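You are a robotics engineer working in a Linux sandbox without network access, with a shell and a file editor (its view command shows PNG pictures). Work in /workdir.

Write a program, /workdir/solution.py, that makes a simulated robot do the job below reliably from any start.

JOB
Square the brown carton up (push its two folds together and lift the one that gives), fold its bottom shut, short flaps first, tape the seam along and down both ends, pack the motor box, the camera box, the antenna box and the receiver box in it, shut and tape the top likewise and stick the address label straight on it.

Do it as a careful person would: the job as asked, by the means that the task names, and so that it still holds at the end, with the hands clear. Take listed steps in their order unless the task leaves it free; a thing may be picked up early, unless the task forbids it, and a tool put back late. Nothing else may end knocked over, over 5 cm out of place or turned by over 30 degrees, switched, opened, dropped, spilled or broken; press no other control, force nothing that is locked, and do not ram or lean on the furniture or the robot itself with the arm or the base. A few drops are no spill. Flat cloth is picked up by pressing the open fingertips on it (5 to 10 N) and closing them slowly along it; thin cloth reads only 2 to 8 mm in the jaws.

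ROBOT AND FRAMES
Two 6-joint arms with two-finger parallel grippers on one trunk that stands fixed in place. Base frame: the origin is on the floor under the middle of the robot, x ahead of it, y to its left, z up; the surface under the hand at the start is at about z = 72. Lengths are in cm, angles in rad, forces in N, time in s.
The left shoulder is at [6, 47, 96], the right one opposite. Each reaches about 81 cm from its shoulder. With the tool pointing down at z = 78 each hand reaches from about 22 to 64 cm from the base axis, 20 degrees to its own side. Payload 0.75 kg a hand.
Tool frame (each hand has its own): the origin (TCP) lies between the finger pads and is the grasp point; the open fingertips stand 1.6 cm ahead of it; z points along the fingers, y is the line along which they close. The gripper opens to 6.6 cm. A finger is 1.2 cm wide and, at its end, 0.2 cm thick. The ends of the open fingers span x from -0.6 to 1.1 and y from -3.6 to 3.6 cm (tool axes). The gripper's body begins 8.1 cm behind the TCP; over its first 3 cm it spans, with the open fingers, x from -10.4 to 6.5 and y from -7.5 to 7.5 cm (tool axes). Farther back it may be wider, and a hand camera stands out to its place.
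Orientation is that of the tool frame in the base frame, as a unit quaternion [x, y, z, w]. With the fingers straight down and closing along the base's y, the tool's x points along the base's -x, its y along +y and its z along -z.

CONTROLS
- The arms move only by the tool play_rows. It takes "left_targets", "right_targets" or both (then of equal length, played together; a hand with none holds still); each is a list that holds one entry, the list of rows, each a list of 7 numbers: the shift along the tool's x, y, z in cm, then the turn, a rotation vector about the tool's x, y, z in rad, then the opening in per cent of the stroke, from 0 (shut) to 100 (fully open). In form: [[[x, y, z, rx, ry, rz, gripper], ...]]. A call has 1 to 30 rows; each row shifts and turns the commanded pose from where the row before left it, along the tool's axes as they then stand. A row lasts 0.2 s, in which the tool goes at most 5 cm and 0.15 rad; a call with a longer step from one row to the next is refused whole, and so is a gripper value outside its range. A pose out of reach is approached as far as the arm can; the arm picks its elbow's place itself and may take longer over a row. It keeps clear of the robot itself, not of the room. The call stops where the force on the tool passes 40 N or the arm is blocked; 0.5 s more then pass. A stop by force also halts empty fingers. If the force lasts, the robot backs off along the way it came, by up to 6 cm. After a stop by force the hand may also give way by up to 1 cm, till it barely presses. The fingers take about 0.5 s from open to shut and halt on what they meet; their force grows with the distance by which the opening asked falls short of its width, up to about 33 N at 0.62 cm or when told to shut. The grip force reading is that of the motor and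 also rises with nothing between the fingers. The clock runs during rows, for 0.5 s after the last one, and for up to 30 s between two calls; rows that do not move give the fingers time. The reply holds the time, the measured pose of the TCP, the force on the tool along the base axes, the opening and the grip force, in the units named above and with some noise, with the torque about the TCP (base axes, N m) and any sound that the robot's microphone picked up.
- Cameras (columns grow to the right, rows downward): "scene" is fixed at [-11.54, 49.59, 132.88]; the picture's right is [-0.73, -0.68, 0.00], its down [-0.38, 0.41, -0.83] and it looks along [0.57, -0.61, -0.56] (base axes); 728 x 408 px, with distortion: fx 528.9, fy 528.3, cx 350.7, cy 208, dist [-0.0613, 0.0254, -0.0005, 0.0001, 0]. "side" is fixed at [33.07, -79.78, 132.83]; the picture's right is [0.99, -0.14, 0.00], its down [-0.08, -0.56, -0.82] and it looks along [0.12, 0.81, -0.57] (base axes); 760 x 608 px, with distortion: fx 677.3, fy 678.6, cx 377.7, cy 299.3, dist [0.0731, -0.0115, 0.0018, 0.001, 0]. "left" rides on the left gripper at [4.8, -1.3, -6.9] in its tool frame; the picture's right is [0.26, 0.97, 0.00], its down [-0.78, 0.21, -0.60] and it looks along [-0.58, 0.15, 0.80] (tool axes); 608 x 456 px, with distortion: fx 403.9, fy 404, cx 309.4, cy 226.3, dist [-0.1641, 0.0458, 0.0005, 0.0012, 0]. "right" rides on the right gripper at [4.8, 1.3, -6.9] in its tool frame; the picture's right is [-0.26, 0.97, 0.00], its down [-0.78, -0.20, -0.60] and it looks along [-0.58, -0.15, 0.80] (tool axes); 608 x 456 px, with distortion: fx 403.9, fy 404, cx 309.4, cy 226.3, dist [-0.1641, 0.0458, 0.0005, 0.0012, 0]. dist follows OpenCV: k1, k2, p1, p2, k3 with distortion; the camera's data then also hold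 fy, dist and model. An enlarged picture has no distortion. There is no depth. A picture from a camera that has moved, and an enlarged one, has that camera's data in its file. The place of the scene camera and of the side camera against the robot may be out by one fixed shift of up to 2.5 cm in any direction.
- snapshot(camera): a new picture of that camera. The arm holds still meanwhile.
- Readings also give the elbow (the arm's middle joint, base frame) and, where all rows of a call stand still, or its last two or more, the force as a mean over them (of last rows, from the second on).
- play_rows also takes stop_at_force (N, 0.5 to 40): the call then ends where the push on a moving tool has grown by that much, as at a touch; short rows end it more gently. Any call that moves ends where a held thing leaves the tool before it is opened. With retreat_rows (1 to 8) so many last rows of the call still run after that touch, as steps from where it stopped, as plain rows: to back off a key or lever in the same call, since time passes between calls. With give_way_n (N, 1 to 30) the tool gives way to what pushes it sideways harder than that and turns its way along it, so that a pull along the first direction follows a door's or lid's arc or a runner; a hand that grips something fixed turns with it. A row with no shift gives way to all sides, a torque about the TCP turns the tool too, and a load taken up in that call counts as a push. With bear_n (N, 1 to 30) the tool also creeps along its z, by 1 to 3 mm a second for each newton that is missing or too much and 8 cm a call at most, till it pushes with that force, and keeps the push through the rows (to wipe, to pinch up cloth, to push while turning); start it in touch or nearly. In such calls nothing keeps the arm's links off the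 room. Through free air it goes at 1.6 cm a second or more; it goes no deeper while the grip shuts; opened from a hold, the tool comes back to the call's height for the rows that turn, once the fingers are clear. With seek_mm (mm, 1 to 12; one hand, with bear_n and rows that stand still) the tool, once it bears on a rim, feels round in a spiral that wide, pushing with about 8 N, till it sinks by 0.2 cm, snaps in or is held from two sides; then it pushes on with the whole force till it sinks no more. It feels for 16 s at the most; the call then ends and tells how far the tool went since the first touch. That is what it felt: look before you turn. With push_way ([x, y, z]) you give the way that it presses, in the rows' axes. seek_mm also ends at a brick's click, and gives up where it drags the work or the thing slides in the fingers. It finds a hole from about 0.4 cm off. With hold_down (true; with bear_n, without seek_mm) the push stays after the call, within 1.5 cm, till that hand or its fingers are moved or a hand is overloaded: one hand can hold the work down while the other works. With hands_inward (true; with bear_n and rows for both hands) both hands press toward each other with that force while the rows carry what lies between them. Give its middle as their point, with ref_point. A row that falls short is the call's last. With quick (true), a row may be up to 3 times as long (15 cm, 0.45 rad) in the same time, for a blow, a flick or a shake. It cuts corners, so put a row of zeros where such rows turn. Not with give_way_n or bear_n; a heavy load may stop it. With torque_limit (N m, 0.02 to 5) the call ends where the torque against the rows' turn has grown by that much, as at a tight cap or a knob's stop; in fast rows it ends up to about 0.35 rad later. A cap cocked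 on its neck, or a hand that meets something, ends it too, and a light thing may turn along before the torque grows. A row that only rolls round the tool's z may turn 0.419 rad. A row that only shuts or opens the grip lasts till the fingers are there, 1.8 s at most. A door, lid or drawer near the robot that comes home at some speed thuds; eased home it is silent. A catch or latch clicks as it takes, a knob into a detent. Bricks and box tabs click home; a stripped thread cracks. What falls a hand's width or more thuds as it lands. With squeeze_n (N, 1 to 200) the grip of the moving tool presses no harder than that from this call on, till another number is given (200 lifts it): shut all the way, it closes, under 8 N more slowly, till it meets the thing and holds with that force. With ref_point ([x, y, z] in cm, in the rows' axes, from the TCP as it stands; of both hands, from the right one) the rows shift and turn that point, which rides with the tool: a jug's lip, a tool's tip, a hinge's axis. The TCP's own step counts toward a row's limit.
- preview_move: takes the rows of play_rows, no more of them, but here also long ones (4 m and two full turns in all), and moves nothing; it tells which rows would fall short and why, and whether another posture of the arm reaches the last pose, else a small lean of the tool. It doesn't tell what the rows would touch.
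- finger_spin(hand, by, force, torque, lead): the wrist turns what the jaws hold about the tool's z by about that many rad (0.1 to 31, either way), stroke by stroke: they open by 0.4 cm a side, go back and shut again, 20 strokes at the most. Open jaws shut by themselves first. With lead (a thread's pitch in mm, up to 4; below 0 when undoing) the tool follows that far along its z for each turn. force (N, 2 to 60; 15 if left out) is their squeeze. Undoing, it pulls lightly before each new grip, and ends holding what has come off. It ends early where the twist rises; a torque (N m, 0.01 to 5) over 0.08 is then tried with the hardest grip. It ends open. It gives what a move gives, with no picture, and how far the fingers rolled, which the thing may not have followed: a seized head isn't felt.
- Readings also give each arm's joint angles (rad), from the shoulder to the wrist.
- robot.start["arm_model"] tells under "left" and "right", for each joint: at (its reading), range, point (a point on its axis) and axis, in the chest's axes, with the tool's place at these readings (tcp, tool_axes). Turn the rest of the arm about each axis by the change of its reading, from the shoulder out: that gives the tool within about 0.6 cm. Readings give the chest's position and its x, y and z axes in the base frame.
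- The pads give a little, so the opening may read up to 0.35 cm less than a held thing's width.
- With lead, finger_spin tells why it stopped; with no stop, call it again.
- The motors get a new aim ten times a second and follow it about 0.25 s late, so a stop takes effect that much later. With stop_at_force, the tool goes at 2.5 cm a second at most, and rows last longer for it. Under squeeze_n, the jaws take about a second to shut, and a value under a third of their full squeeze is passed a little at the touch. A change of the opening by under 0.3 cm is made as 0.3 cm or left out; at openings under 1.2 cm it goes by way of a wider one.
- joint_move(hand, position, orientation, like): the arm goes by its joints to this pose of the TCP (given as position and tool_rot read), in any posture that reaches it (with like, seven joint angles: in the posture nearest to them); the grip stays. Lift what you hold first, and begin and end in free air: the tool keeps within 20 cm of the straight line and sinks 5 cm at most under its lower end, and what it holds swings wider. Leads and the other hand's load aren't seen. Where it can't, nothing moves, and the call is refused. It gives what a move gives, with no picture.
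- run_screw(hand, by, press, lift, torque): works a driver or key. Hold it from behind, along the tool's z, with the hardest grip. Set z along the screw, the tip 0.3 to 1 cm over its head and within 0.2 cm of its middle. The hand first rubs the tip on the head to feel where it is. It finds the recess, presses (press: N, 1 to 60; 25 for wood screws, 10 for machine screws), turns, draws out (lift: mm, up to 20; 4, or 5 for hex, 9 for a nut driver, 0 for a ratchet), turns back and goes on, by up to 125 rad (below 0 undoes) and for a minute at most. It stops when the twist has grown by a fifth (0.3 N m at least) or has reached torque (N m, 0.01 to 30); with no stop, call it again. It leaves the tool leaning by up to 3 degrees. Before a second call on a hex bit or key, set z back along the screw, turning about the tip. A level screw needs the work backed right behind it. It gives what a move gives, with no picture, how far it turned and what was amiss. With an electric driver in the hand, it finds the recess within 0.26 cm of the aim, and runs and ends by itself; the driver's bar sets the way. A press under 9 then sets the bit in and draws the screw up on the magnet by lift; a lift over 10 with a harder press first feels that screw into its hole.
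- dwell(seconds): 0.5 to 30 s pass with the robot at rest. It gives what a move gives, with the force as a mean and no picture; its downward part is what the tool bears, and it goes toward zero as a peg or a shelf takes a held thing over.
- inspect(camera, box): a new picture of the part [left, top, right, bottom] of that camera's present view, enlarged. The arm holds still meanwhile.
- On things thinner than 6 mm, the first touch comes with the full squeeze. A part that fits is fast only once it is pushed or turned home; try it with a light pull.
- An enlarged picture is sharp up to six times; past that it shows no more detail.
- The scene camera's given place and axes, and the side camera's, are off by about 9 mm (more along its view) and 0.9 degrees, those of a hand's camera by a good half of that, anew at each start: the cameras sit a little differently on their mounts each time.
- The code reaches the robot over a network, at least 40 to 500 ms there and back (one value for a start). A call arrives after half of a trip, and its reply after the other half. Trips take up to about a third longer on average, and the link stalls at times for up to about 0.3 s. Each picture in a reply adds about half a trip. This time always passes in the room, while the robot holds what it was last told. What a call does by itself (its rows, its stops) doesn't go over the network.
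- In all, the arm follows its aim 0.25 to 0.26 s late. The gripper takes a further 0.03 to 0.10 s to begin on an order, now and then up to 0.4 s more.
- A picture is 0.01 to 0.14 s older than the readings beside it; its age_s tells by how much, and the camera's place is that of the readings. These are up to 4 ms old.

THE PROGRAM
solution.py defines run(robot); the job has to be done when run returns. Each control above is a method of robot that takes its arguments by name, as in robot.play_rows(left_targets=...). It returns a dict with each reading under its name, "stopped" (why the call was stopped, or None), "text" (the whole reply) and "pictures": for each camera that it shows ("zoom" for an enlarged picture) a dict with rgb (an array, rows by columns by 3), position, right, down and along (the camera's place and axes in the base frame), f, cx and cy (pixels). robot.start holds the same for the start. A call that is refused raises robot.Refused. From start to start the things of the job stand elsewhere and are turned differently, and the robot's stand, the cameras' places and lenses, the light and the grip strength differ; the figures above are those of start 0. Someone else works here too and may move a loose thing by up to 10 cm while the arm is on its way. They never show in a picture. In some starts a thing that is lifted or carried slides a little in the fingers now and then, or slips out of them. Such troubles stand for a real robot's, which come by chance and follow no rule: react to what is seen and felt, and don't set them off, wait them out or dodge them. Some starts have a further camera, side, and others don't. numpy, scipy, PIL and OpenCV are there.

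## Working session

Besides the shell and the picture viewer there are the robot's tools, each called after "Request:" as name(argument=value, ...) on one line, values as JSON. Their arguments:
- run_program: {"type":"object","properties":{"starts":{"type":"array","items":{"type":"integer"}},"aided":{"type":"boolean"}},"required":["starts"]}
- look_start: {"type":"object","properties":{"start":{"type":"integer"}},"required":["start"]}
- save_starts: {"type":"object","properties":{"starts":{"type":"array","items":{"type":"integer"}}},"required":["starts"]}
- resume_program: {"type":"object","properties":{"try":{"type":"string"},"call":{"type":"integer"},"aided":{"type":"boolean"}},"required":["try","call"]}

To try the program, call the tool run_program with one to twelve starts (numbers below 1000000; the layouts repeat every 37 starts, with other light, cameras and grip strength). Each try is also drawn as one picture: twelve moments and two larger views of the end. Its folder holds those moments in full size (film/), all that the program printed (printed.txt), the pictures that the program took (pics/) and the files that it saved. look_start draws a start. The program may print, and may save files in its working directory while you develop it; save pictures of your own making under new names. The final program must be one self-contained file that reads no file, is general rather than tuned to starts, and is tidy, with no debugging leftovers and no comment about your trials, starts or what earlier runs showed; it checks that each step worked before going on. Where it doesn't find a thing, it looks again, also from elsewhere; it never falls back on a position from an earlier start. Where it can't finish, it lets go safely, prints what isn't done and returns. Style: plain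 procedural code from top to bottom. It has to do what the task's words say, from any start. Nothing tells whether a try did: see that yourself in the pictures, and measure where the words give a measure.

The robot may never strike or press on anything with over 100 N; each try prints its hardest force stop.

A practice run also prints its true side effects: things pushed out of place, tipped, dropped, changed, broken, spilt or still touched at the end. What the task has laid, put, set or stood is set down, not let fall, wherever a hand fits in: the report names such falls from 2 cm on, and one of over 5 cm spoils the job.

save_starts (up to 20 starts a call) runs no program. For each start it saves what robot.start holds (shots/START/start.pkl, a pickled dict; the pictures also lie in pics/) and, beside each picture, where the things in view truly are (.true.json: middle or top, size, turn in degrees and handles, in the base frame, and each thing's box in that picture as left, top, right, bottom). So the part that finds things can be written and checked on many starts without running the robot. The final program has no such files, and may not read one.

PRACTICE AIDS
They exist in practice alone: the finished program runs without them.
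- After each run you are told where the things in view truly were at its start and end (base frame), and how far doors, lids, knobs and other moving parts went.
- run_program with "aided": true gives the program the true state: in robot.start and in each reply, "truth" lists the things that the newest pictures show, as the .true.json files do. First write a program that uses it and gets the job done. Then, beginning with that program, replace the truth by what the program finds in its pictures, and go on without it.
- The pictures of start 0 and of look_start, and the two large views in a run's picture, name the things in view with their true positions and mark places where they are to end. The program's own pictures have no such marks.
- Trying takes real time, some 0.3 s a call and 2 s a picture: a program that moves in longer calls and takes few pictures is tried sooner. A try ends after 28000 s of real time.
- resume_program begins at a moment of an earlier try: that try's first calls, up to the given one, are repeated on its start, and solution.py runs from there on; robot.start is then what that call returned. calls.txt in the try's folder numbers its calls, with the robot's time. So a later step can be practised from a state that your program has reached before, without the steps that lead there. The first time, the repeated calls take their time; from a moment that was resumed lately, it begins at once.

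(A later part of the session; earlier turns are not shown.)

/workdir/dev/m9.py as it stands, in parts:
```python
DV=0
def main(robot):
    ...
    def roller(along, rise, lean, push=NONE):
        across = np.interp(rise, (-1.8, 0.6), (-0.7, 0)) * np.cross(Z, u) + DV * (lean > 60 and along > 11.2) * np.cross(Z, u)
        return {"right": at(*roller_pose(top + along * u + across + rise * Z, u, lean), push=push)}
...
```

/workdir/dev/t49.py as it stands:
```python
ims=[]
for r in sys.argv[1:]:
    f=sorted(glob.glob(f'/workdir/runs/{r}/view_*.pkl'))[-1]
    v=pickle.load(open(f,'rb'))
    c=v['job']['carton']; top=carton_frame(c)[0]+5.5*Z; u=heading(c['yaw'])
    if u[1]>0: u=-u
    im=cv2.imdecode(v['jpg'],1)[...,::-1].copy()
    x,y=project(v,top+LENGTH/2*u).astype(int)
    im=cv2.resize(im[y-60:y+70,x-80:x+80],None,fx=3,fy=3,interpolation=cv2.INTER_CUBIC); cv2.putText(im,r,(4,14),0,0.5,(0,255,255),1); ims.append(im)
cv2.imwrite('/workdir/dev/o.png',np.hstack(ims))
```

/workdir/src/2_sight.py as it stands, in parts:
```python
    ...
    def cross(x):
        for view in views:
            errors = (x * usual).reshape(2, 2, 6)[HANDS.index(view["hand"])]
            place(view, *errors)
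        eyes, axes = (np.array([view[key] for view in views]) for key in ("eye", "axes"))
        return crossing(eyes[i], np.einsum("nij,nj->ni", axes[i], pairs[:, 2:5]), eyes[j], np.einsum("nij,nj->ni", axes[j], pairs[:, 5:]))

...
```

View /workdir/dev/o.png

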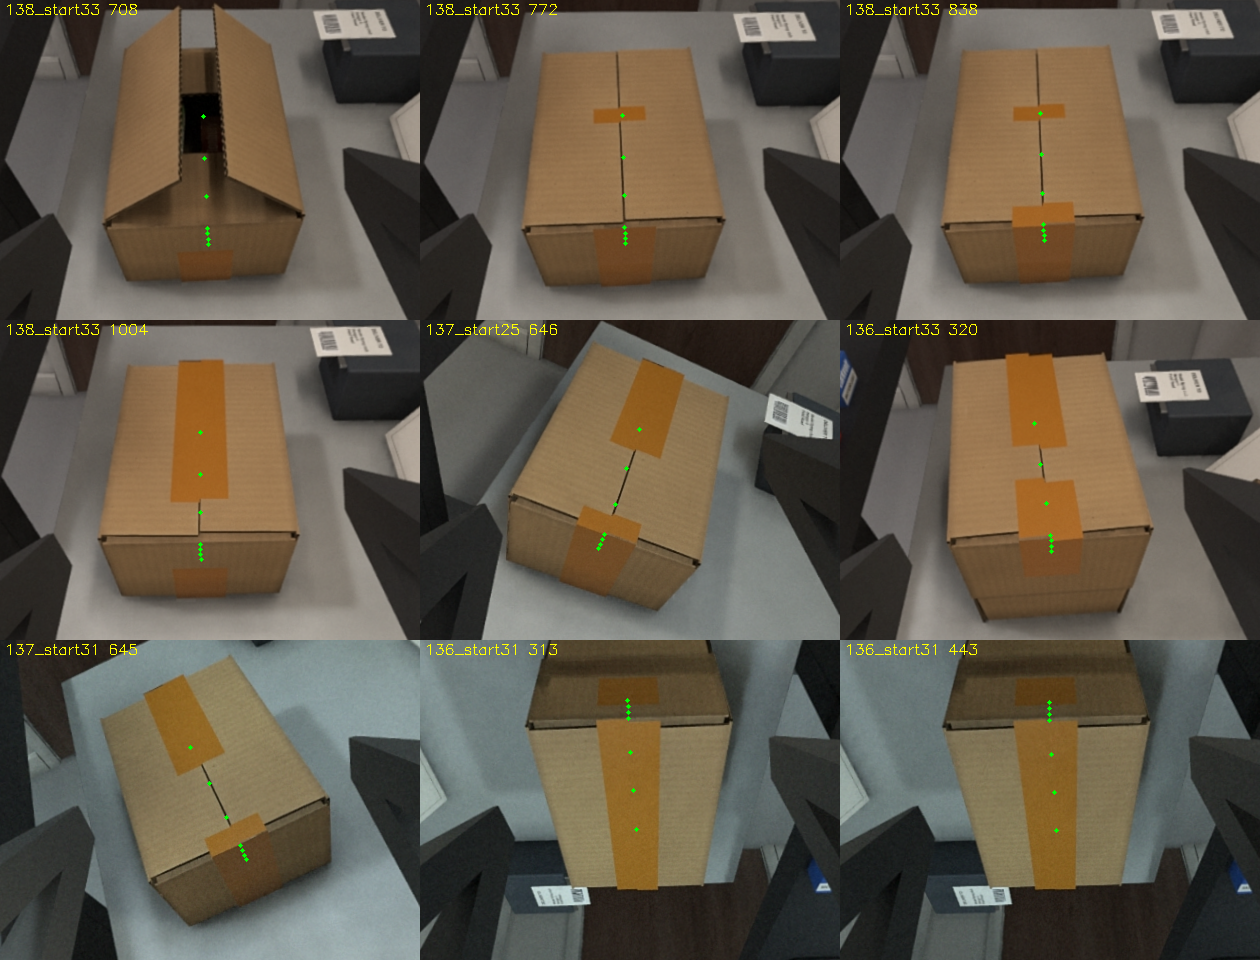

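```bash
cd /workdir; dev/ex t49.py 146_start1001 141_start1001 142_start1001
```

```text
(no output)
```

View /workdir/dev/o.png

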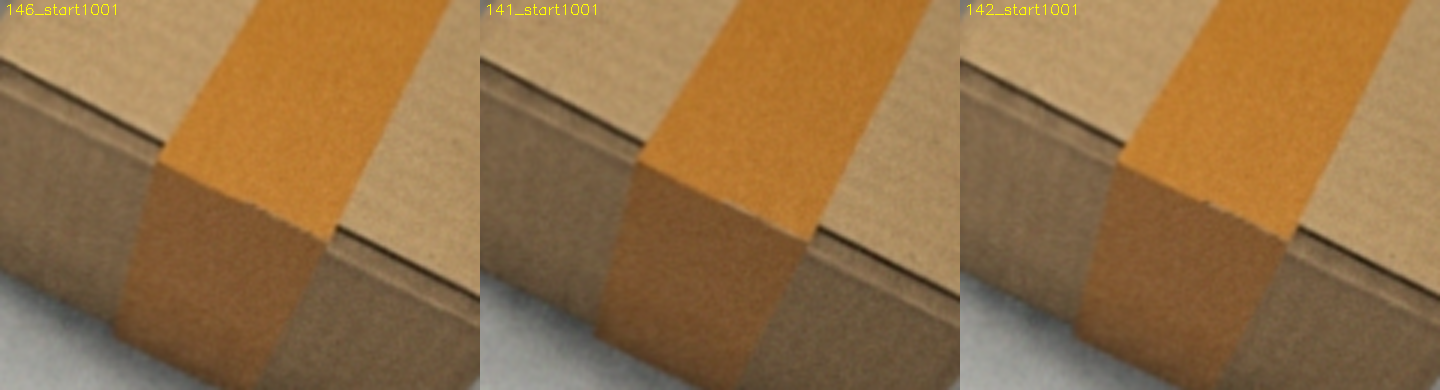

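```bash
cd /workdir; python3 - <<'P'
s=open('dev/m9.py').read()
s=s.replace('DV=0\n','DV=0;DU=1.5;DZ=0.8\n').replace('+ DV * (lean > 60 and along > 11.2) * np.cross(Z, u)','+ (lean > 60 and along > 11.2) * (DV * np.cross(Z, u) + DU * u + DZ * Z)')
open('dev/m9.py','w').write(s)
P
dev/mk dev/m9.py
```

```text
20:22:24
```

Request:
resume_program(try="139_start1001", call=489, aided=true)

```text
start 1001: the program ran to its end; ended at 1025 s after 27 calls; force stops 0; side effects: none; picture: runs/147_start1001/film.png
truly, at the start (base frame, cm): brown carton middle [41.5, -11.5, 72.2], turned -90.0 degrees; motor box middle [30.5, 19.5, 74.0], turned -86.0 degrees; brown carton inside top [37.0, -11.5, 79.8], turned -90.0 degrees; camera box middle [28.0, 12.7, 73.8], turned 6.0 degrees; antenna box middle [42.2, 23.3, 73.4], turned 20.0 degrees; receiver box middle [47.1, 4.9, 73.2], turned 104.0 degrees; address label middle [51.8, 17.0, 79.5], turned -90.0 degrees; brown carton back wall middle [41.5, -26.5, 73.1], turned to 178.0 degrees (shut 90.0, open 0.0); brown carton back bottom flap middle [32.6, -26.5, 73.1], turned to 0.0 degrees (shut 90.0, open 0.0); brown carton front bottom flap middle [32.6, -11.5, 72.2], turned to 0.0 degrees (shut 90.0, open 0.0); brown carton left wall middle [41.5, -8.0, 72.8], turned to 2.0 degrees (shut 90.0, open 0.0); brown carton left bottom flap middle [33.0, -8.0, 72.8], turned to 0.0 degrees (shut 90.0, open 0.0); brown carton right wall middle [41.5, -30.0, 72.4], turned to 2.0 degrees (shut 90.0, open 0.0); brown carton right bottom flap middle [33.0, -30.0, 72.4], turned to -0.0 degrees (shut 90.0, open 0.0); brown carton back top flap middle [50.4, -26.5, 73.1], turned to 0.0 degrees (shut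 90.0, open 0.0); brown carton front top flap middle [50.4, -11.5, 72.2], turned to 0.0 degrees (shut 90.0, open 0.0)
truly, at the end (base frame, cm): brown carton middle [29.6, -12.5, 77.2], turned 86.0 degrees; address label middle [51.8, 17.0, 79.5], turned -90.0 degrees; brown carton left top flap middle [36.8, -20.3, 81.3], turned to 99.7 degrees (shut 90.0, open 0.0); brown carton left wall middle [36.6, -24.1, 77.2], turned to 89.3 degrees (shut 90.0, open 0.0); brown carton back top flap middle [41.2, -13.1, 82.3], turned to 90.7 degrees (shut 90.0, open 0.0); brown carton front top flap middle [33.4, -12.7, 82.2], turned to 90.8 degrees (shut 90.0, open 0.0); red tape gun middle [46.6, -52.0, 74.9], turned 6.0 degrees; brown carton back wall middle [45.0, -13.3, 77.2], turned to 90.7 degrees (shut 90.0, open 0.0); brown carton right top flap middle [37.8, -5.5, 81.5], turned to 96.7 degrees (shut 90.0, open 0.0); brown carton front bottom flap middle [33.4, -12.7, 72.2], turned to 90.1 degrees (shut 90.0, open 0.0); brown carton right wall middle [38.1, -1.7, 77.2], turned to 89.3 degrees (shut 90.0, open 0.0); label feeder middle [55.6, 17.0, 75.7], turned -90.0 degrees
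truly, parts that move: brown carton back wall turns from 90 (shut) to 0 (open) degrees: 178 at the start, 90.7 to 178 on the way, 90.7 at the end; brown carton back bottom flap turns from 90 (shut) to 0 (open) degrees: 0 at the start, 0 to 0 on the way, 0 at the end; brown carton front bottom flap turns from 90 (shut) to 0 (open) degrees: 0 at the start, 0 to 90.1 on the way, 90.1 at the end; brown carton left wall turns from 90 (shut) to 0 (open) degrees: 2 at the start, 2 to 89.3 on the way, 89.3 at the end; brown carton left bottom flap turns from 90 (shut) to 0 (open) degrees: 0 at the start, 0 to 0 on the way, 0 at the end; brown carton right wall turns from 90 (shut) to 0 (open) degrees: 2 at the start, 2 to 89.3 on the way, 89.3 at the end; brown carton right bottom flap turns from 90 (shut) to 0 (open) degrees: -0 at the start, -0 to -0 on the way, -0 at the end; brown carton back top flap turns from 90 (shut) to 0 (open) degrees: 0 at the start, 0 to 90.7 on the way, 90.7 at the end
  start t=975.3 roller uvz [-2.5  1.   0.6] swivel 0.3 (1.5) play 0.6 off m
       979.8 heard: rip, rip, rip

   edge t=979.8 roller uvz [7.8 0.6 0.7] swivel 0.3 (1.5) play 3.2 off model
       983.9 heard: rip, rip

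   leant t=983.9 roller uvz [ 9.1 -0.5  0.7] swivel 0.3 (1.5) play 3.7 off m
       986.6 heard: rip

   over t=986.6 roller uvz [13.8 -0.1 -1.3] swivel -0.2 (1.5) play -0.4 off 
       988.8 heard: rip

   w2 t=988.8 roller uvz [12.1  0.3 -2.6] swivel 0.0 (1.5) play -6.0 off mod
       991.3 heard: rip, snap, rip

   tab t=991.3 roller uvz [12.2  0.6 -5.8] swivel -0.3 (1.5) play -6.6 off m
       995.2 heard: snap, rip, rip

   up t=995.2 roller uvz [11.   0.5  0.6] swivel -0.5 (1.5) play -6.9 off mo
   again t=998.8 roller uvz [12.2  0.2 -6.4] swivel -0.5 (1.5) play -6.3 off
       1005.1 heard: snap

   off t=1005.1 roller uvz [23.1 -0.1 -7.4] swivel -0.2 (1.5) play -6.7 off 
    contrasts [0.66 0.62 0.56 0.34 0.28 0.26 0.25]


END None t 1025.0 calls 27 real 61
```

```bash
cd /workdir; sed -i 's/DU=1.5;DZ=0.8/DU=1.0;DZ=-0.8/' dev/m9.py; dev/mk dev/m9.py
```

```text
20:24:05
```

Request:
resume_program(try="139_start1001", call=489, aided=true)

```text
start 1001: the program ran to its end; ended at 1025 s after 27 calls; force stops 0; side effects: none; picture: runs/148_start1001/film.png
truly, at the start (base frame, cm): brown carton middle [41.5, -11.5, 72.2], turned -90.0 degrees; motor box middle [30.5, 19.5, 74.0], turned -86.0 degrees; brown carton inside top [37.0, -11.5, 79.8], turned -90.0 degrees; camera box middle [28.0, 12.7, 73.8], turned 6.0 degrees; antenna box middle [42.2, 23.3, 73.4], turned 20.0 degrees; receiver box middle [47.1, 4.9, 73.2], turned 104.0 degrees; address label middle [51.8, 17.0, 79.5], turned -90.0 degrees; brown carton back wall middle [41.5, -26.5, 73.1], turned to 178.0 degrees (shut 90.0, open 0.0); brown carton back bottom flap middle [32.6, -26.5, 73.1], turned to 0.0 degrees (shut 90.0, open 0.0); brown carton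 front bottom flap middle [32.6, -11.5, 72.2], turned to 0.0 degrees (shut 90.0, open 0.0); brown carton left wall middle [41.5, -8.0, 72.8], turned to 2.0 degrees (shut 90.0, open 0.0); brown carton left bottom flap middle [33.0, -8.0, 72.8], turned to 0.0 degrees (shut 90.0, open 0.0); brown carton right wall middle [41.5, -30.0, 72.4], turned to 2.0 degrees (shut 90.0, open 0.0); brown carton right bottom flap middle [33.0, -30.0, 72.4], turned to -0.0 degrees (shut 90.0, open 0.0); brown carton back top flap middle [50.4, -26.5, 73.1], turned to 0.0 degrees (shut 90.0, open 0.0); brown carton front top flap middle [50.4, -11.5, 72.2], turned to 0.0 degrees (shut 90.0, open 0.0)
truly, at the end (base frame, cm): brown carton middle [29.6, -12.5, 77.2], turned 86.0 degrees; address label middle [51.8, 17.0, 79.5], turned -90.0 degrees; brown carton left top flap middle [36.8, -20.3, 81.3], turned to 99.7 degrees (shut 90.0, open 0.0); brown carton left wall middle [36.6, -24.1, 77.2], turned to 89.3 degrees (shut 90.0, open 0.0); brown carton back top flap middle [41.2, -13.1, 82.3], turned to 90.7 degrees (shut 90.0, open 0.0); brown carton front top flap middle [33.4, -12.7, 82.2], turned to 90.8 degrees (shut 90.0, open 0.0); red tape gun middle [46.5, -52.0, 74.9], turned 6.0 degrees; brown carton back wall middle [45.0, -13.3, 77.2], turned to 90.7 degrees (shut 90.0, open 0.0); brown carton right top flap middle [37.8, -5.5, 81.5], turned to 96.7 degrees (shut 90.0, open 0.0); brown carton front bottom flap middle [33.4, -12.7, 72.2], turned to 90.1 degrees (shut 90.0, open 0.0); brown carton right wall middle [38.1, -1.7, 77.2], turned to 89.3 degrees (shut 90.0, open 0.0); label feeder middle [55.6, 17.0, 75.7], turned -90.0 degrees
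truly, parts that move: brown carton back wall turns from 90 (shut) to 0 (open) degrees: 178 at the start, 90.7 to 178 on the way, 90.7 at the end; brown carton back bottom flap turns from 90 (shut) to 0 (open) degrees: 0 at the start, 0 to 0 on the way, 0 at the end; brown carton front bottom flap turns from 90 (shut) to 0 (open) degrees: 0 at the start, 0 to 90.1 on the way, 90.1 at the end; brown carton left wall turns from 90 (shut) to 0 (open) degrees: 2 at the start, 2 to 89.3 on the way, 89.3 at the end; brown carton left bottom flap turns from 90 (shut) to 0 (open) degrees: 0 at the start, 0 to 0 on the way, 0 at the end; brown carton right wall turns from 90 (shut) to 0 (open) degrees: 2 at the start, 2 to 89.3 on the way, 89.3 at the end; brown carton right bottom flap turns from 90 (shut) to 0 (open) degrees: -0 at the start, -0 to -0 on the way, -0 at the end; brown carton back top flap turns from 90 (shut) to 0 (open) degrees: 0 at the start, 0 to 90.7 on the way, 90.7 at the end
  start t=975.3 roller uvz [-2.5  1.   0.6] swivel 0.3 (1.5) play 0.6 off m
       979.8 heard: rip, rip, rip

   edge t=979.8 roller uvz [7.8 0.6 0.7] swivel 0.2 (1.5) play 2.9 off model
       983.9 heard: rip, rip

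   leant t=983.9 roller uvz [ 9.1 -0.3  0.7] swivel -0.3 (1.5) play 3.6 off 
       986.4 heard: rip

   over t=986.4 roller uvz [13.4  0.1 -2.9] swivel -0.3 (1.5) play -0.6 off 
       988.7 heard: rip

   w2 t=988.7 roller uvz [12.2  0.2 -4.4] swivel 0.1 (1.5) play -6.5 off mod
       991.2 heard: snap, rip

   tab t=991.2 roller uvz [12.2  1.  -7.4] swivel -0.3 (1.5) play -6.3 off m
       995.1 heard: rip, snap, rip, rip

   up t=995.1 roller uvz [12.1  1.3 -1.7] swivel 0.2 (1.5) play -6.5 off mod
   again t=998.6 roller uvz [12.1  0.1 -8.2] swivel 0.4 (1.5) play -6.2 off 
       1002.0 heard: snap

   off t=1005.0 roller uvz [23.2 -0.4 -7.4] swivel 0.0 (1.5) play -6.6 off m
    contrasts [0.66 0.63 0.56 0.32 0.28 0.27 0.25]


END None t 1024.9 calls 27 real 45
```

```bash
cd /workdir; dev/mk; cp solution.py bak/final_149.py; cp -r src bak/src_2026; wc solution.py; grep -n "see(\|print(" solution.py; python3 -m pyflakes solution.py 2>&1 | head
```

```text
final build 2181 lines; 2 prints
20:25:41
  2180  14228 103361 solution.py
2136:            print(f"{step.__name__.replace('_', ' ')}: {trouble}")
2180:        print(f"Stopped, because {trouble}. Not done: {', '.join(name for name, _ in steps) or 'going to rest'}.")
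python3.13: No module named pyflakes
```

Request:
run_program(starts=[1017,1018,1019,1020,1021,1022,1023,1024,1025,1026,1027,1028])

```text
start 1017: the program ran to its end; ended at 1389 s after 639 calls; force stops 0; side effects: none; picture: runs/149_start1017/film.png
truly, at the start (base frame, cm): brown carton middle [41.5, -1.5, 72.2], turned -90.0 degrees; motor box middle [36.5, 33.3, 74.0], turned 87.0 degrees; brown carton inside top [37.0, -1.5, 79.8], turned -90.0 degrees; camera box middle [29.5, 20.0, 73.8], turned -96.0 degrees; antenna box middle [44.6, 27.9, 73.4], turned 112.0 degrees; receiver box middle [38.5, 18.8, 73.2], turned -4.0 degrees; address label middle [51.8, 27.0, 79.5], turned -90.0 degrees; label feeder middle [55.6, 27.0, 75.7], turned -90.0 degrees; brown carton front bottom flap middle [32.6, -1.5, 72.2], turned to 0.0 degrees (shut 90.0, open 0.0); brown carton left bottom flap middle [33.0, 2.0, 72.8], turned to 0.0 degrees (shut 90.0, open 0.0); brown carton back bottom flap middle [32.6, -16.5, 73.1], turned to 0.0 degrees (shut 90.0, open 0.0); brown carton left wall middle [41.5, 2.0, 72.8], turned to 2.0 degrees (shut 90.0, open 0.0); brown carton right bottom flap middle [33.0, -20.0, 72.4], turned to -0.0 degrees (shut 90.0, open 0.0); brown carton back wall middle [41.5, -16.5, 73.1], turned to 178.0 degrees (shut 90.0, open 0.0); brown carton right wall middle [41.5, -20.0, 72.4], turned to 2.0 degrees (shut 90.0, open 0.0); brown carton left top flap middle [50.0, 2.0, 72.8], turned to 0.0 degrees (shut 90.0, open 0.0)
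truly, at the end (base frame, cm): brown carton middle [45.7, -7.4, 77.2], turned -87.0 degrees; motor box middle [41.7, -6.3, 74.5], turned -89.0 degrees; brown carton inside top [38.1, -7.8, 72.8], turned -87.0 degrees; camera box middle [34.6, -7.0, 74.3], turned 94.0 degrees; antenna box middle [41.8, -13.7, 74.1], turned 91.0 degrees; receiver box middle [35.8, -13.2, 73.9], turned 92.0 degrees; address label middle [34.1, -7.8, 82.5], turned -178.0 degrees; red tape gun middle [45.1, -42.2, 74.9], turned 5.0 degrees; brown carton right top flap middle [38.4, -15.3, 81.8], turned to 91.2 degrees (shut 90.0, open 0.0); brown carton right wall middle [38.7, -19.1, 77.2], turned to 89.0 degrees (shut 90.0, open 0.0); label feeder middle [55.6, 27.0, 75.7], turned -90.0 degrees; brown carton back top flap middle [34.2, -8.3, 82.3], turned to 90.4 degrees (shut 90.0, open 0.0); brown carton front top flap middle [41.9, -7.6, 82.3], turned to 90.4 degrees (shut 90.0, open 0.0); brown carton right bottom flap middle [38.4, -15.3, 72.5], turned to 89.7 degrees (shut 90.0, open 0.0); power lead middle [35.0, -64.2, 72.3]; power lead middle [41.8, -64.2, 72.3]
truly, parts that move: brown carton front bottom flap turns from 90 (shut) to 0 (open) degrees: 0 at the start, 0 to 90.6 on the way, 90 at the end; brown carton left bottom flap turns from 90 (shut) to 0 (open) degrees: 0 at the start, 0 to 172 on the way, 89.7 at the end; brown carton back bottom flap turns from 90 (shut) to 0 (open) degrees: 0 at the start, 0 to 90.5 on the way, 90 at the end; brown carton left wall turns from 90 (shut) to 0 (open) degrees: 2 at the start, 2 to 135 on the way, 89 at the end; brown carton right bottom flap turns from 90 (shut) to 0 (open) degrees: -0 at the start, -0 to 172 on the way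, 89.7 at the end; brown carton back wall turns from 90 (shut) to 0 (open) degrees: 178 at the start, 45 to 178 on the way, 91 at the end; brown carton right wall turns from 90 (shut) to 0 (open) degrees: 2 at the start, 2 to 135 on the way, 89 at the end; brown carton left top flap turns from 90 (shut) to 0 (open) degrees: 0 at the start, 0 to 172 on the way, 95.9 at the end

start 1018: the program ran to its end; ended at 1521 s after 669 calls; force stops 0; side effects: none; picture: runs/149_start1018/film.png
truly, at the start (base frame, cm): brown carton middle [49.7, -15.6, 72.2], turned -98.0 degrees; motor box middle [41.1, 1.4, 74.0], turned 162.0 degrees; brown carton inside top [45.2, -15.0, 79.8], turned -98.0 degrees; camera box middle [31.3, 4.0, 73.8], turned -149.0 degrees; antenna box middle [45.6, 15.3, 73.4], turned -83.0 degrees; receiver box middle [34.9, 16.5, 73.2], turned -80.0 degrees; address label middle [57.3, 12.2, 79.5], turned -107.0 degrees; brown carton back bottom flap middle [38.9, -29.3, 73.1], turned to 0.0 degrees (shut 90.0, open 0.0); brown carton right bottom flap middle [38.8, -32.8, 72.4], turned to -0.0 degrees (shut 90.0, open 0.0); brown carton back wall middle [47.7, -30.5, 73.1], turned to 178.0 degrees (shut 90.0, open 0.0); brown carton front bottom flap middle [40.9, -14.5, 72.2], turned to 0.0 degrees (shut 90.0, open 0.0); brown carton right wall middle [47.2, -34.0, 72.4], turned to 2.0 degrees (shut 90.0, open 0.0); brown carton left bottom flap middle [41.7, -11.0, 72.8], turned to 0.0 degrees (shut 90.0, open 0.0); brown carton left wall middle [50.1, -12.2, 72.8], turned to 2.0 degrees (shut 90.0, open 0.0); brown carton back top flap middle [56.5, -31.7, 73.1], turned to 0.0 degrees (shut 90.0, open 0.0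); brown carton right top flap middle [55.6, -35.1, 72.4], turned to -0.0 degrees (shut 90.0, open 0.0)
truly, at the end (base frame, cm): brown carton middle [46.8, -9.2, 77.2], turned -88.0 degrees; motor box middle [43.3, -7.9, 74.6], turned -92.0 degrees; brown carton inside top [39.2, -9.5, 72.8], turned -88.0 degrees; antenna box middle [43.3, -15.5, 74.1], turned -89.0 degrees; receiver box middle [36.3, -15.4, 73.9], turned -90.0 degrees; address label middle [35.2, -9.3, 82.5], turned -178.0 degrees; brown carton right top flap middle [39.4, -17.0, 81.8], turned to 91.4 degrees (shut 90.0, open 0.0); brown carton right wall middle [39.6, -20.8, 77.2], turned to 89.0 degrees (shut 90.0, open 0.0); red tape gun middle [45.1, -48.9, 74.9], turned 6.0 degrees; brown carton back top flap middle [35.3, -9.9, 82.3], turned to 90.4 degrees (shut 90.0, open 0.0); brown carton front top flap middle [43.0, -9.3, 82.3], turned to 90.4 degrees (shut 90.0, open 0.0); brown carton right bottom flap middle [39.4, -17.0, 72.5], turned to 89.7 degrees (shut 90.0, open 0.0); brown carton back wall middle [31.5, -10.0, 77.2], turned to 91.0 degrees (shut 90.0, open 0.0)
truly, parts that move: brown carton back bottom flap turns from 90 (shut) to 0 (open) degrees: 0 at the start, 0 to 90.9 on the way, 90 at the end; brown carton right bottom flap turns from 90 (shut) to 0 (open) degrees: -0 at the start, -0 to 172 on the way, 89.7 at the end; brown carton back wall turns from 90 (shut) to 0 (open) degrees: 178 at the start, 45 to 178 on the way, 91 at the end; brown carton front bottom flap turns from 90 (shut) to 0 (open) degrees: 0 at the start, 0 to 90.8 on the way, 90 at the end; brown carton right wall turns from 90 (shut) to 0 (open) degrees: 2 at the start, 2 to 135 on the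 way, 89 at the end; brown carton left bottom flap turns from 90 (shut) to 0 (open) degrees: 0 at the start, 0 to 172 on the way, 89.7 at the end; brown carton left wall turns from 90 (shut) to 0 (open) degrees: 2 at the start, 2 to 135 on the way, 89 at the end; brown carton back top flap turns from 90 (shut) to 0 (open) degrees: 0 at the start, -71.3 to 90.5 on the way, 90.4 at the end

start 1019: the program ran to its end; ended at 1465 s after 631 calls; force stops 0; side effects: none; picture: runs/149_start1019/film.png
truly, at the start (base frame, cm): brown carton middle [42.7, -15.9, 72.2], turned -105.0 degrees; motor box middle [29.1, 15.0, 74.0], turned -132.0 degrees; brown carton inside top [38.4, -14.8, 79.8], turned -105.0 degrees; camera box middle [30.4, 3.1, 73.8], turned 88.0 degrees; antenna box middle [41.4, 20.1, 73.4], turned -87.0 degrees; receiver box middle [39.9, 7.2, 73.2], turned 107.0 degrees; address label middle [49.0, 17.4, 79.5], turned -79.0 degrees; brown carton back wall middle [38.9, -30.4, 73.1], turned to 178.0 degrees (shut 90.0, open 0.0); brown carton back bottom flap middle [30.3, -28.1, 73.1], turned to 0.0 degrees (shut 90.0, open 0.0); brown carton right wall middle [38.0, -33.8, 72.4], turned to 2.0 degrees (shut 90.0, open 0.0); brown carton back top flap middle [47.5, -32.7, 73.1], turned to 0.0 degrees (shut 90.0, open 0.0); label feeder middle [52.7, 18.1, 75.7], turned -79.0 degrees; brown carton left wall middle [43.6, -12.5, 72.8], turned to 2.0 degrees (shut 90.0, open 0.0); brown carton right bottom flap middle [29.8, -31.6, 72.4], turned to -0.0 degrees (shut 90.0, open 0.0); brown carton front bottom flap middle [34.1, -13.6, 72.2], turned to 0.0 degrees (shut 90.0, open 0.0); brown carton right top flap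 middle [46.2, -36.0, 72.4], turned to -0.0 degrees (shut 90.0, open 0.0)
truly, at the end (base frame, cm): brown carton middle [45.4, -14.3, 77.2], turned -87.0 degrees; motor box middle [41.9, -12.4, 74.6], turned 1.0 degrees; brown carton inside top [37.8, -14.6, 72.8], turned -87.0 degrees; camera box middle [34.7, -13.2, 74.4], turned -88.0 degrees; antenna box middle [41.6, -20.3, 74.1], turned -89.0 degrees; receiver box middle [35.5, -20.5, 73.9], turned 92.0 degrees; address label middle [33.9, -14.9, 82.5], turned -178.0 degrees; brown carton right top flap middle [38.1, -22.2, 81.9], turned to 90.6 degrees (shut 90.0, open 0.0); brown carton right wall middle [38.3, -26.0, 77.2], turned to 88.7 degrees (shut 90.0, open 0.0); brown carton back top flap middle [33.9, -15.1, 82.3], turned to 90.4 degrees (shut 90.0, open 0.0); brown carton front top flap middle [41.6, -14.4, 82.3], turned to 90.3 degrees (shut 90.0, open 0.0); red tape gun middle [42.5, -52.2, 74.9], turned -16.0 degrees; brown carton right bottom flap middle [38.1, -22.2, 72.5], turned to 89.7 degrees (shut 90.0, open 0.0); brown carton back wall middle [30.1, -15.3, 77.2], turned to 91.3 degrees (shut 90.0, open 0.0); brown carton left top flap middle [37.5, -7.4, 81.7], turned to 93.7 degrees (shut 90.0, open 0.0); label feeder middle [52.7, 18.1, 75.7], turned -79.0 degrees
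truly, parts that move: brown carton back wall turns from 90 (shut) to 0 (open) degrees: 178 at the start, 45 to 178 on the way, 91.3 at the end; brown carton back bottom flap turns from 90 (shut) to 0 (open) degrees: 0 at the start, -1.5 to 90.6 on the way, 90 at the end; brown carton right wall turns from 90 (shut) to 0 (open) degrees: 2 at the start, 2 to 135 on the way, 88.7 at the end; brown carton back top flap turns from 90 (shut) to 0 (open) degrees: 0 at the start, -68 to 90.4 on the way, 90.4 at the end; brown carton left wall turns from 90 (shut) to 0 (open) degrees: 2 at the start, 2 to 135 on the way, 88.7 at the end; brown carton right bottom flap turns from 90 (shut) to 0 (open) degrees: -0 at the start, -0 to 172 on the way, 89.7 at the end; brown carton front bottom flap turns from 90 (shut) to 0 (open) degrees: 0 at the start, -1.5 to 90.5 on the way, 90 at the end; brown carton right top flap turns from 90 (shut) to 0 (open) degrees: -0 at the start, -0 to 147.1 on the way, 90.6 at the end

start 1020: the program ran to its end; ended at 277 s after 133 calls; force stops 0; side effects: none; picture: runs/149_start1020/film.png
truly, at the start (base frame, cm): brown carton middle [38.9, -20.4, 72.2], turned -91.0 degrees; motor box middle [49.1, 8.8, 74.0], turned -63.0 degrees; brown carton inside top [34.5, -20.3, 79.8], turned -91.0 degrees; camera box middle [33.3, 1.4, 73.8], turned -22.0 degrees; antenna box middle [49.3, -2.2, 73.4], turned 86.0 degrees; receiver box middle [41.0, -2.5, 73.2], turned -82.0 degrees; address label middle [57.7, 4.6, 79.5], turned -74.0 degrees; brown carton back top flap middle [47.6, -35.5, 73.1], turned to 0.0 degrees (shut 90.0, open 0.0); brown carton back wall middle [38.7, -35.4, 73.1], turned to 178.0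 degrees (shut 90.0, open 0.0); brown carton front top flap middle [47.8, -20.5, 72.2], turned to 0.0 degrees (shut 90.0, open 0.0); brown carton left top flap middle [47.5, -17.0, 72.8], turned to 0.0 degrees (shut 90.0, open 0.0); brown carton back bottom flap middle [29.8, -35.2, 73.1], turned to 0.0 degrees (shut 90.0, open 0.0); brown carton left wall middle [39.0, -16.9, 72.8], turned to 2.0 degrees (shut 90.0, open 0.0); carton leaflet middle [71.6, -30.0, 85.3], turned -97.0 degrees; brown carton front bottom flap middle [30.0, -20.2, 72.2], turned to 0.0 degrees (shut 90.0, open 0.0); brown carton left bottom flap middle [30.5, -16.7, 72.8], turned to 0.0 degrees (shut 90.0, open 0.0)
truly, at the end (base frame, cm): brown carton middle [38.9, -20.4, 72.2], turned -91.0 degrees; motor box middle [49.1, 8.8, 74.0], turned -63.0 degrees; brown carton inside top [34.5, -20.3, 79.8], turned -91.0 degrees; camera box middle [33.3, 1.4, 73.8], turned -22.0 degrees; antenna box middle [49.3, -2.2, 73.4], turned 86.0 degrees; receiver box middle [41.0, -2.5, 73.2], turned -82.0 degrees; address label middle [57.7, 4.6, 79.5], turned -74.0 degrees; brown carton left wall middle [39.0, -16.9, 72.8], turned to 2.0 degrees (shut 90.0, open 0.0); brown carton left top flap middle [47.5, -17.0, 72.8], turned to 0.0 degrees (shut 90.0, open 0.0); brown carton left bottom flap middle [30.5, -16.7, 72.8], turned to 0.0 degrees (shut 90.0, open 0.0); brown carton front top flap middle [47.8, -20.5, 72.2], turned to 0.0 degrees (shut 90.0, open 0.0); brown carton front bottom flap middle [30.0, -20.2, 72.2], turned to 0.0 degrees (shut 90.0, open 0.0); brown carton back wall middle [38.7, -35.4, 73.1], turned to 178.0 degrees (shut 90.0, open 0.0); brown carton back top flap middle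 [47.6, -35.5, 73.1], turned to 0.0 degrees (shut 90.0, open 0.0); brown carton back bottom flap middle [29.8, -35.2, 73.1], turned to 0.0 degrees (shut 90.0, open 0.0); carton leaflet middle [71.6, -30.0, 85.3], turned -97.0 degrees
truly, parts that move: brown carton back top flap turns from 90 (shut) to 0 (open) degrees: 0 at the start, 0 to 0 on the way, 0 at the end; brown carton back wall turns from 90 (shut) to 0 (open) degrees: 178 at the start, 178 to 178 on the way, 178 at the end; brown carton front top flap turns from 90 (shut) to 0 (open) degrees: 0 at the start, 0 to 0 on the way, 0 at the end; brown carton left top flap turns from 90 (shut) to 0 (open) degrees: 0 at the start, 0 to 0 on the way, 0 at the end; brown carton back bottom flap turns from 90 (shut) to 0 (open) degrees: 0 at the start, 0 to 0 on the way, 0 at the end; brown carton left wall turns from 90 (shut) to 0 (open) degrees: 2 at the start, 2 to 2 on the way, 2 at the end; brown carton front bottom flap turns from 90 (shut) to 0 (open) degrees: 0 at the start, 0 to 0 on the way, 0 at the end; brown carton left bottom flap turns from 90 (shut) to 0 (open) degrees: 0 at the start, 0 to 0 on the way, 0 at the end
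look round: the gun is not to be seen
look round: the gun is not to be seen
look round: the gun is not to be seen
look round: the gun is not to be seen
Stopped, because the gun is not to be seen. Not done: finding the things, squaring the carton up, folding its bottom shut, taping the bottom, packing the boxes, shutting the top, taping the top, sticking the label on.

start 1021: the program ran to its end; ended at 1371 s after 685 calls; force stops 1, the hardest at 40 N; side effects: none; picture: runs/149_start1021/film.png
truly, at the start (base frame, cm): brown carton middle [33.5, 2.5, 72.2], turned -82.0 degrees; motor box middle [31.7, 30.4, 74.0], turned 25.0 degrees; brown carton inside top [29.1, 1.9, 79.8], turned -82.0 degrees; camera box middle [30.0, 22.2, 73.8], turned 176.0 degrees; antenna box middle [43.9, 28.1, 73.4], turned -63.0 degrees; receiver box middle [40.5, 18.7, 73.2], turned 0.0 degrees; address label middle [59.2, 20.0, 79.5], turned -70.0 degrees; brown carton back wall middle [35.6, -12.4, 73.1], turned to 178.0 degrees (shut 90.0, open 0.0); brown carton back top flap middle [44.4, -11.1, 73.1], turned to 0.0 degrees (shut 90.0, open 0.0); brown carton back bottom flap middle [26.8, -13.6, 73.1], turned to 0.0 degrees (shut 90.0, open 0.0); brown carton right wall middle [36.0, -15.9, 72.4], turned to 2.0 degrees (shut 90.0, open 0.0); brown carton left wall middle [33.0, 6.0, 72.8], turned to 2.0 degrees (shut 90.0, open 0.0); brown carton front top flap middle [42.3, 3.7, 72.2], turned to 0.0 degrees (shut 90.0, open 0.0); brown carton front bottom flap middle [24.7, 1.3, 72.2], turned to 0.0 degrees (shut 90.0, open 0.0); brown carton left top flap middle [41.4, 7.1, 72.8], turned to 0.0 degrees (shut 90.0, open 0.0); brown carton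 left bottom flap middle [24.6, 4.8, 72.8], turned to 0.0 degrees (shut 90.0, open 0.0)
truly, at the end (base frame, cm): brown carton middle [43.9, -7.3, 77.2], turned -88.0 degrees; motor box middle [40.4, -5.9, 74.6], turned -179.0 degrees; camera box middle [32.8, -6.0, 74.4], turned 89.0 degrees; antenna box middle [40.3, -13.6, 74.1], turned -94.0 degrees; receiver box middle [34.0, -13.0, 73.9], turned 91.0 degrees; address label middle [33.0, -7.3, 82.5], turned -178.0 degrees; red tape gun middle [43.3, -38.5, 74.9], turned -19.0 degrees; brown carton right top flap middle [36.4, -15.0, 81.8], turned to 91.3 degrees (shut 90.0, open 0.0); brown carton right wall middle [36.6, -18.8, 77.2], turned to 89.3 degrees (shut 90.0, open 0.0); brown carton back top flap middle [32.3, -7.9, 82.3], turned to 90.4 degrees (shut 90.0, open 0.0); brown carton front top flap middle [40.1, -7.5, 82.3], turned to 90.4 degrees (shut 90.0, open 0.0); brown carton back wall middle [28.5, -8.0, 77.2], turned to 90.7 degrees (shut 90.0, open 0.0); power lead middle [35.0, -64.2, 72.3]; power lead middle [41.8, -64.2, 72.3]; power lead middle [28.2, -64.2, 72.3]
truly, parts that move: brown carton back wall turns from 90 (shut) to 0 (open) degrees: 178 at the start, 45 to 178 on the way, 90.7 at the end; brown carton back top flap turns from 90 (shut) to 0 (open) degrees: 0 at the start, -66.3 to 90.6 on the way, 90.4 at the end; brown carton back bottom flap turns from 90 (shut) to 0 (open) degrees: 0 at the start, 0 to 90.9 on the way, 90 at the end; brown carton right wall turns from 90 (shut) to 0 (open) degrees: 2 at the start, 2 to 135 on the way, 89.3 at the end; brown carton left wall turns from 90 (shut) to 0 (open) degrees: 2 at the start, 2 to 135 on the way, 89.3 at the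 end; brown carton front top flap turns from 90 (shut) to 0 (open) degrees: 0 at the start, -69.8 to 90.6 on the way, 90.4 at the end; brown carton front bottom flap turns from 90 (shut) to 0 (open) degrees: 0 at the start, 0 to 90.8 on the way, 90 at the end; brown carton left top flap turns from 90 (shut) to 0 (open) degrees: 0 at the start, 0 to 172 on the way, 95.3 at the end
open up: stopped in row 6 (right hand): the force on the tool passed its limit at 40 N (the readings are from after the stop); the commanded pose is now the measured one

start 1022: the program ran to its end; ended at 1351 s after 653 calls; force stops 0; side effects: none; picture: runs/149_start1022/film.png
truly, at the start (base frame, cm): brown carton middle [40.9, -8.5, 72.2], turned -88.0 degrees; motor box middle [29.8, 15.4, 74.0], turned 173.0 degrees; brown carton inside top [36.4, -8.7, 79.8], turned -88.0 degrees; camera box middle [21.9, 5.2, 73.8], turned 88.0 degrees; antenna box middle [29.1, 25.0, 73.4], turned -85.0 degrees; receiver box middle [45.6, 7.9, 73.2], turned 157.0 degrees; address label middle [47.6, 21.3, 79.5], turned -101.0 degrees; label feeder middle [51.4, 20.6, 75.7], turned -101.0 degrees; brown carton left bottom flap middle [32.3, -5.4, 72.8], turned to 0.0 degrees (shut 90.0, open 0.0); brown carton front bottom flap middle [32.0, -8.9, 72.2], turned to 0.0 degrees (shut 90.0, open 0.0); brown carton left wall middle [40.8, -5.0, 72.8], turned to 2.0 degrees (shut 90.0, open 0.0); brown carton back bottom flap middle [32.6, -23.9, 73.1], turned to 0.0 degrees (shut 90.0, open 0.0); brown carton left top flap middle [49.2, -4.6, 72.8], turned to 0.0 degrees (shut 90.0, open 0.0); brown carton back wall middle [41.5, -23.5, 73.1], turned to 178.0 degrees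 (shut 90.0, open 0.0); brown carton right bottom flap middle [33.2, -27.3, 72.4], turned to -0.0 degrees (shut 90.0, open 0.0); brown carton front top flap middle [49.8, -8.1, 72.2], turned to 0.0 degrees (shut 90.0, open 0.0)
truly, at the end (base frame, cm): brown carton middle [43.9, -10.9, 77.2], turned -86.0 degrees; motor box middle [39.9, -8.9, 74.6], turned 95.0 degrees; brown carton inside top [36.2, -11.4, 72.8], turned -86.0 degrees; camera box middle [32.4, -9.7, 74.4], turned 96.0 degrees; antenna box middle [40.2, -17.3, 74.1], turned -91.0 degrees; receiver box middle [33.8, -17.3, 73.9], turned -86.0 degrees; address label middle [33.0, -10.8, 82.5], turned -176.0 degrees; brown carton right top flap middle [36.6, -18.9, 81.8], turned to 92.2 degrees (shut 90.0, open 0.0); red tape gun middle [43.5, -46.0, 74.9], turned 29.0 degrees; brown carton right wall middle [37.0, -22.7, 77.2], turned to 88.7 degrees (shut 90.0, open 0.0); brown carton back top flap middle [32.4, -12.0, 82.3], turned to 90.4 degrees (shut 90.0, open 0.0); brown carton front top flap middle [40.1, -11.1, 82.3], turned to 90.4 degrees (shut 90.0, open 0.0); label feeder middle [51.4, 20.6, 75.7], turned -101.0 degrees; brown carton right bottom flap middle [36.6, -18.9, 72.5], turned to 89.7 degrees (shut 90.0, open 0.0); brown carton back wall middle [28.6, -12.2, 77.2], turned to 91.3 degrees (shut 90.0, open 0.0); brown carton left top flap middle [35.8, -4.2, 81.5], turned to 96.0 degrees (shut 90.0, open 0.0)
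truly, parts that move: brown carton left bottom flap turns from 90 (shut) to 0 (open) degrees: 0 at the start, 0 to 172 on the way, 89.7 at the end; brown carton front bottom flap turns from 90 (shut) to 0 (open) degrees: 0 at the start, 0 to 90.5 on the way, 90 at the end; brown carton left wall turns from 90 (shut) to 0 (open) degrees: 2 at the start, 2 to 135 on the way, 88.7 at the end; brown carton back bottom flap turns from 90 (shut) to 0 (open) degrees: 0 at the start, 0 to 90.6 on the way, 90 at the end; brown carton left top flap turns from 90 (shut) to 0 (open) degrees: 0 at the start, 0 to 172 on the way, 96 at the end; brown carton back wall turns from 90 (shut) to 0 (open) degrees: 178 at the start, 45 to 178 on the way, 91.3 at the end; brown carton right bottom flap turns from 90 (shut) to 0 (open) degrees: -0 at the start, -0 to 172 on the way, 89.7 at the end; brown carton front top flap turns from 90 (shut) to 0 (open) degrees: 0 at the start, -65 to 90.6 on the way, 90.4 at the end

start 1023: the program ran to its end; ended at 1376 s after 647 calls; force stops 0; side effects: none; picture: runs/149_start1023/film.png
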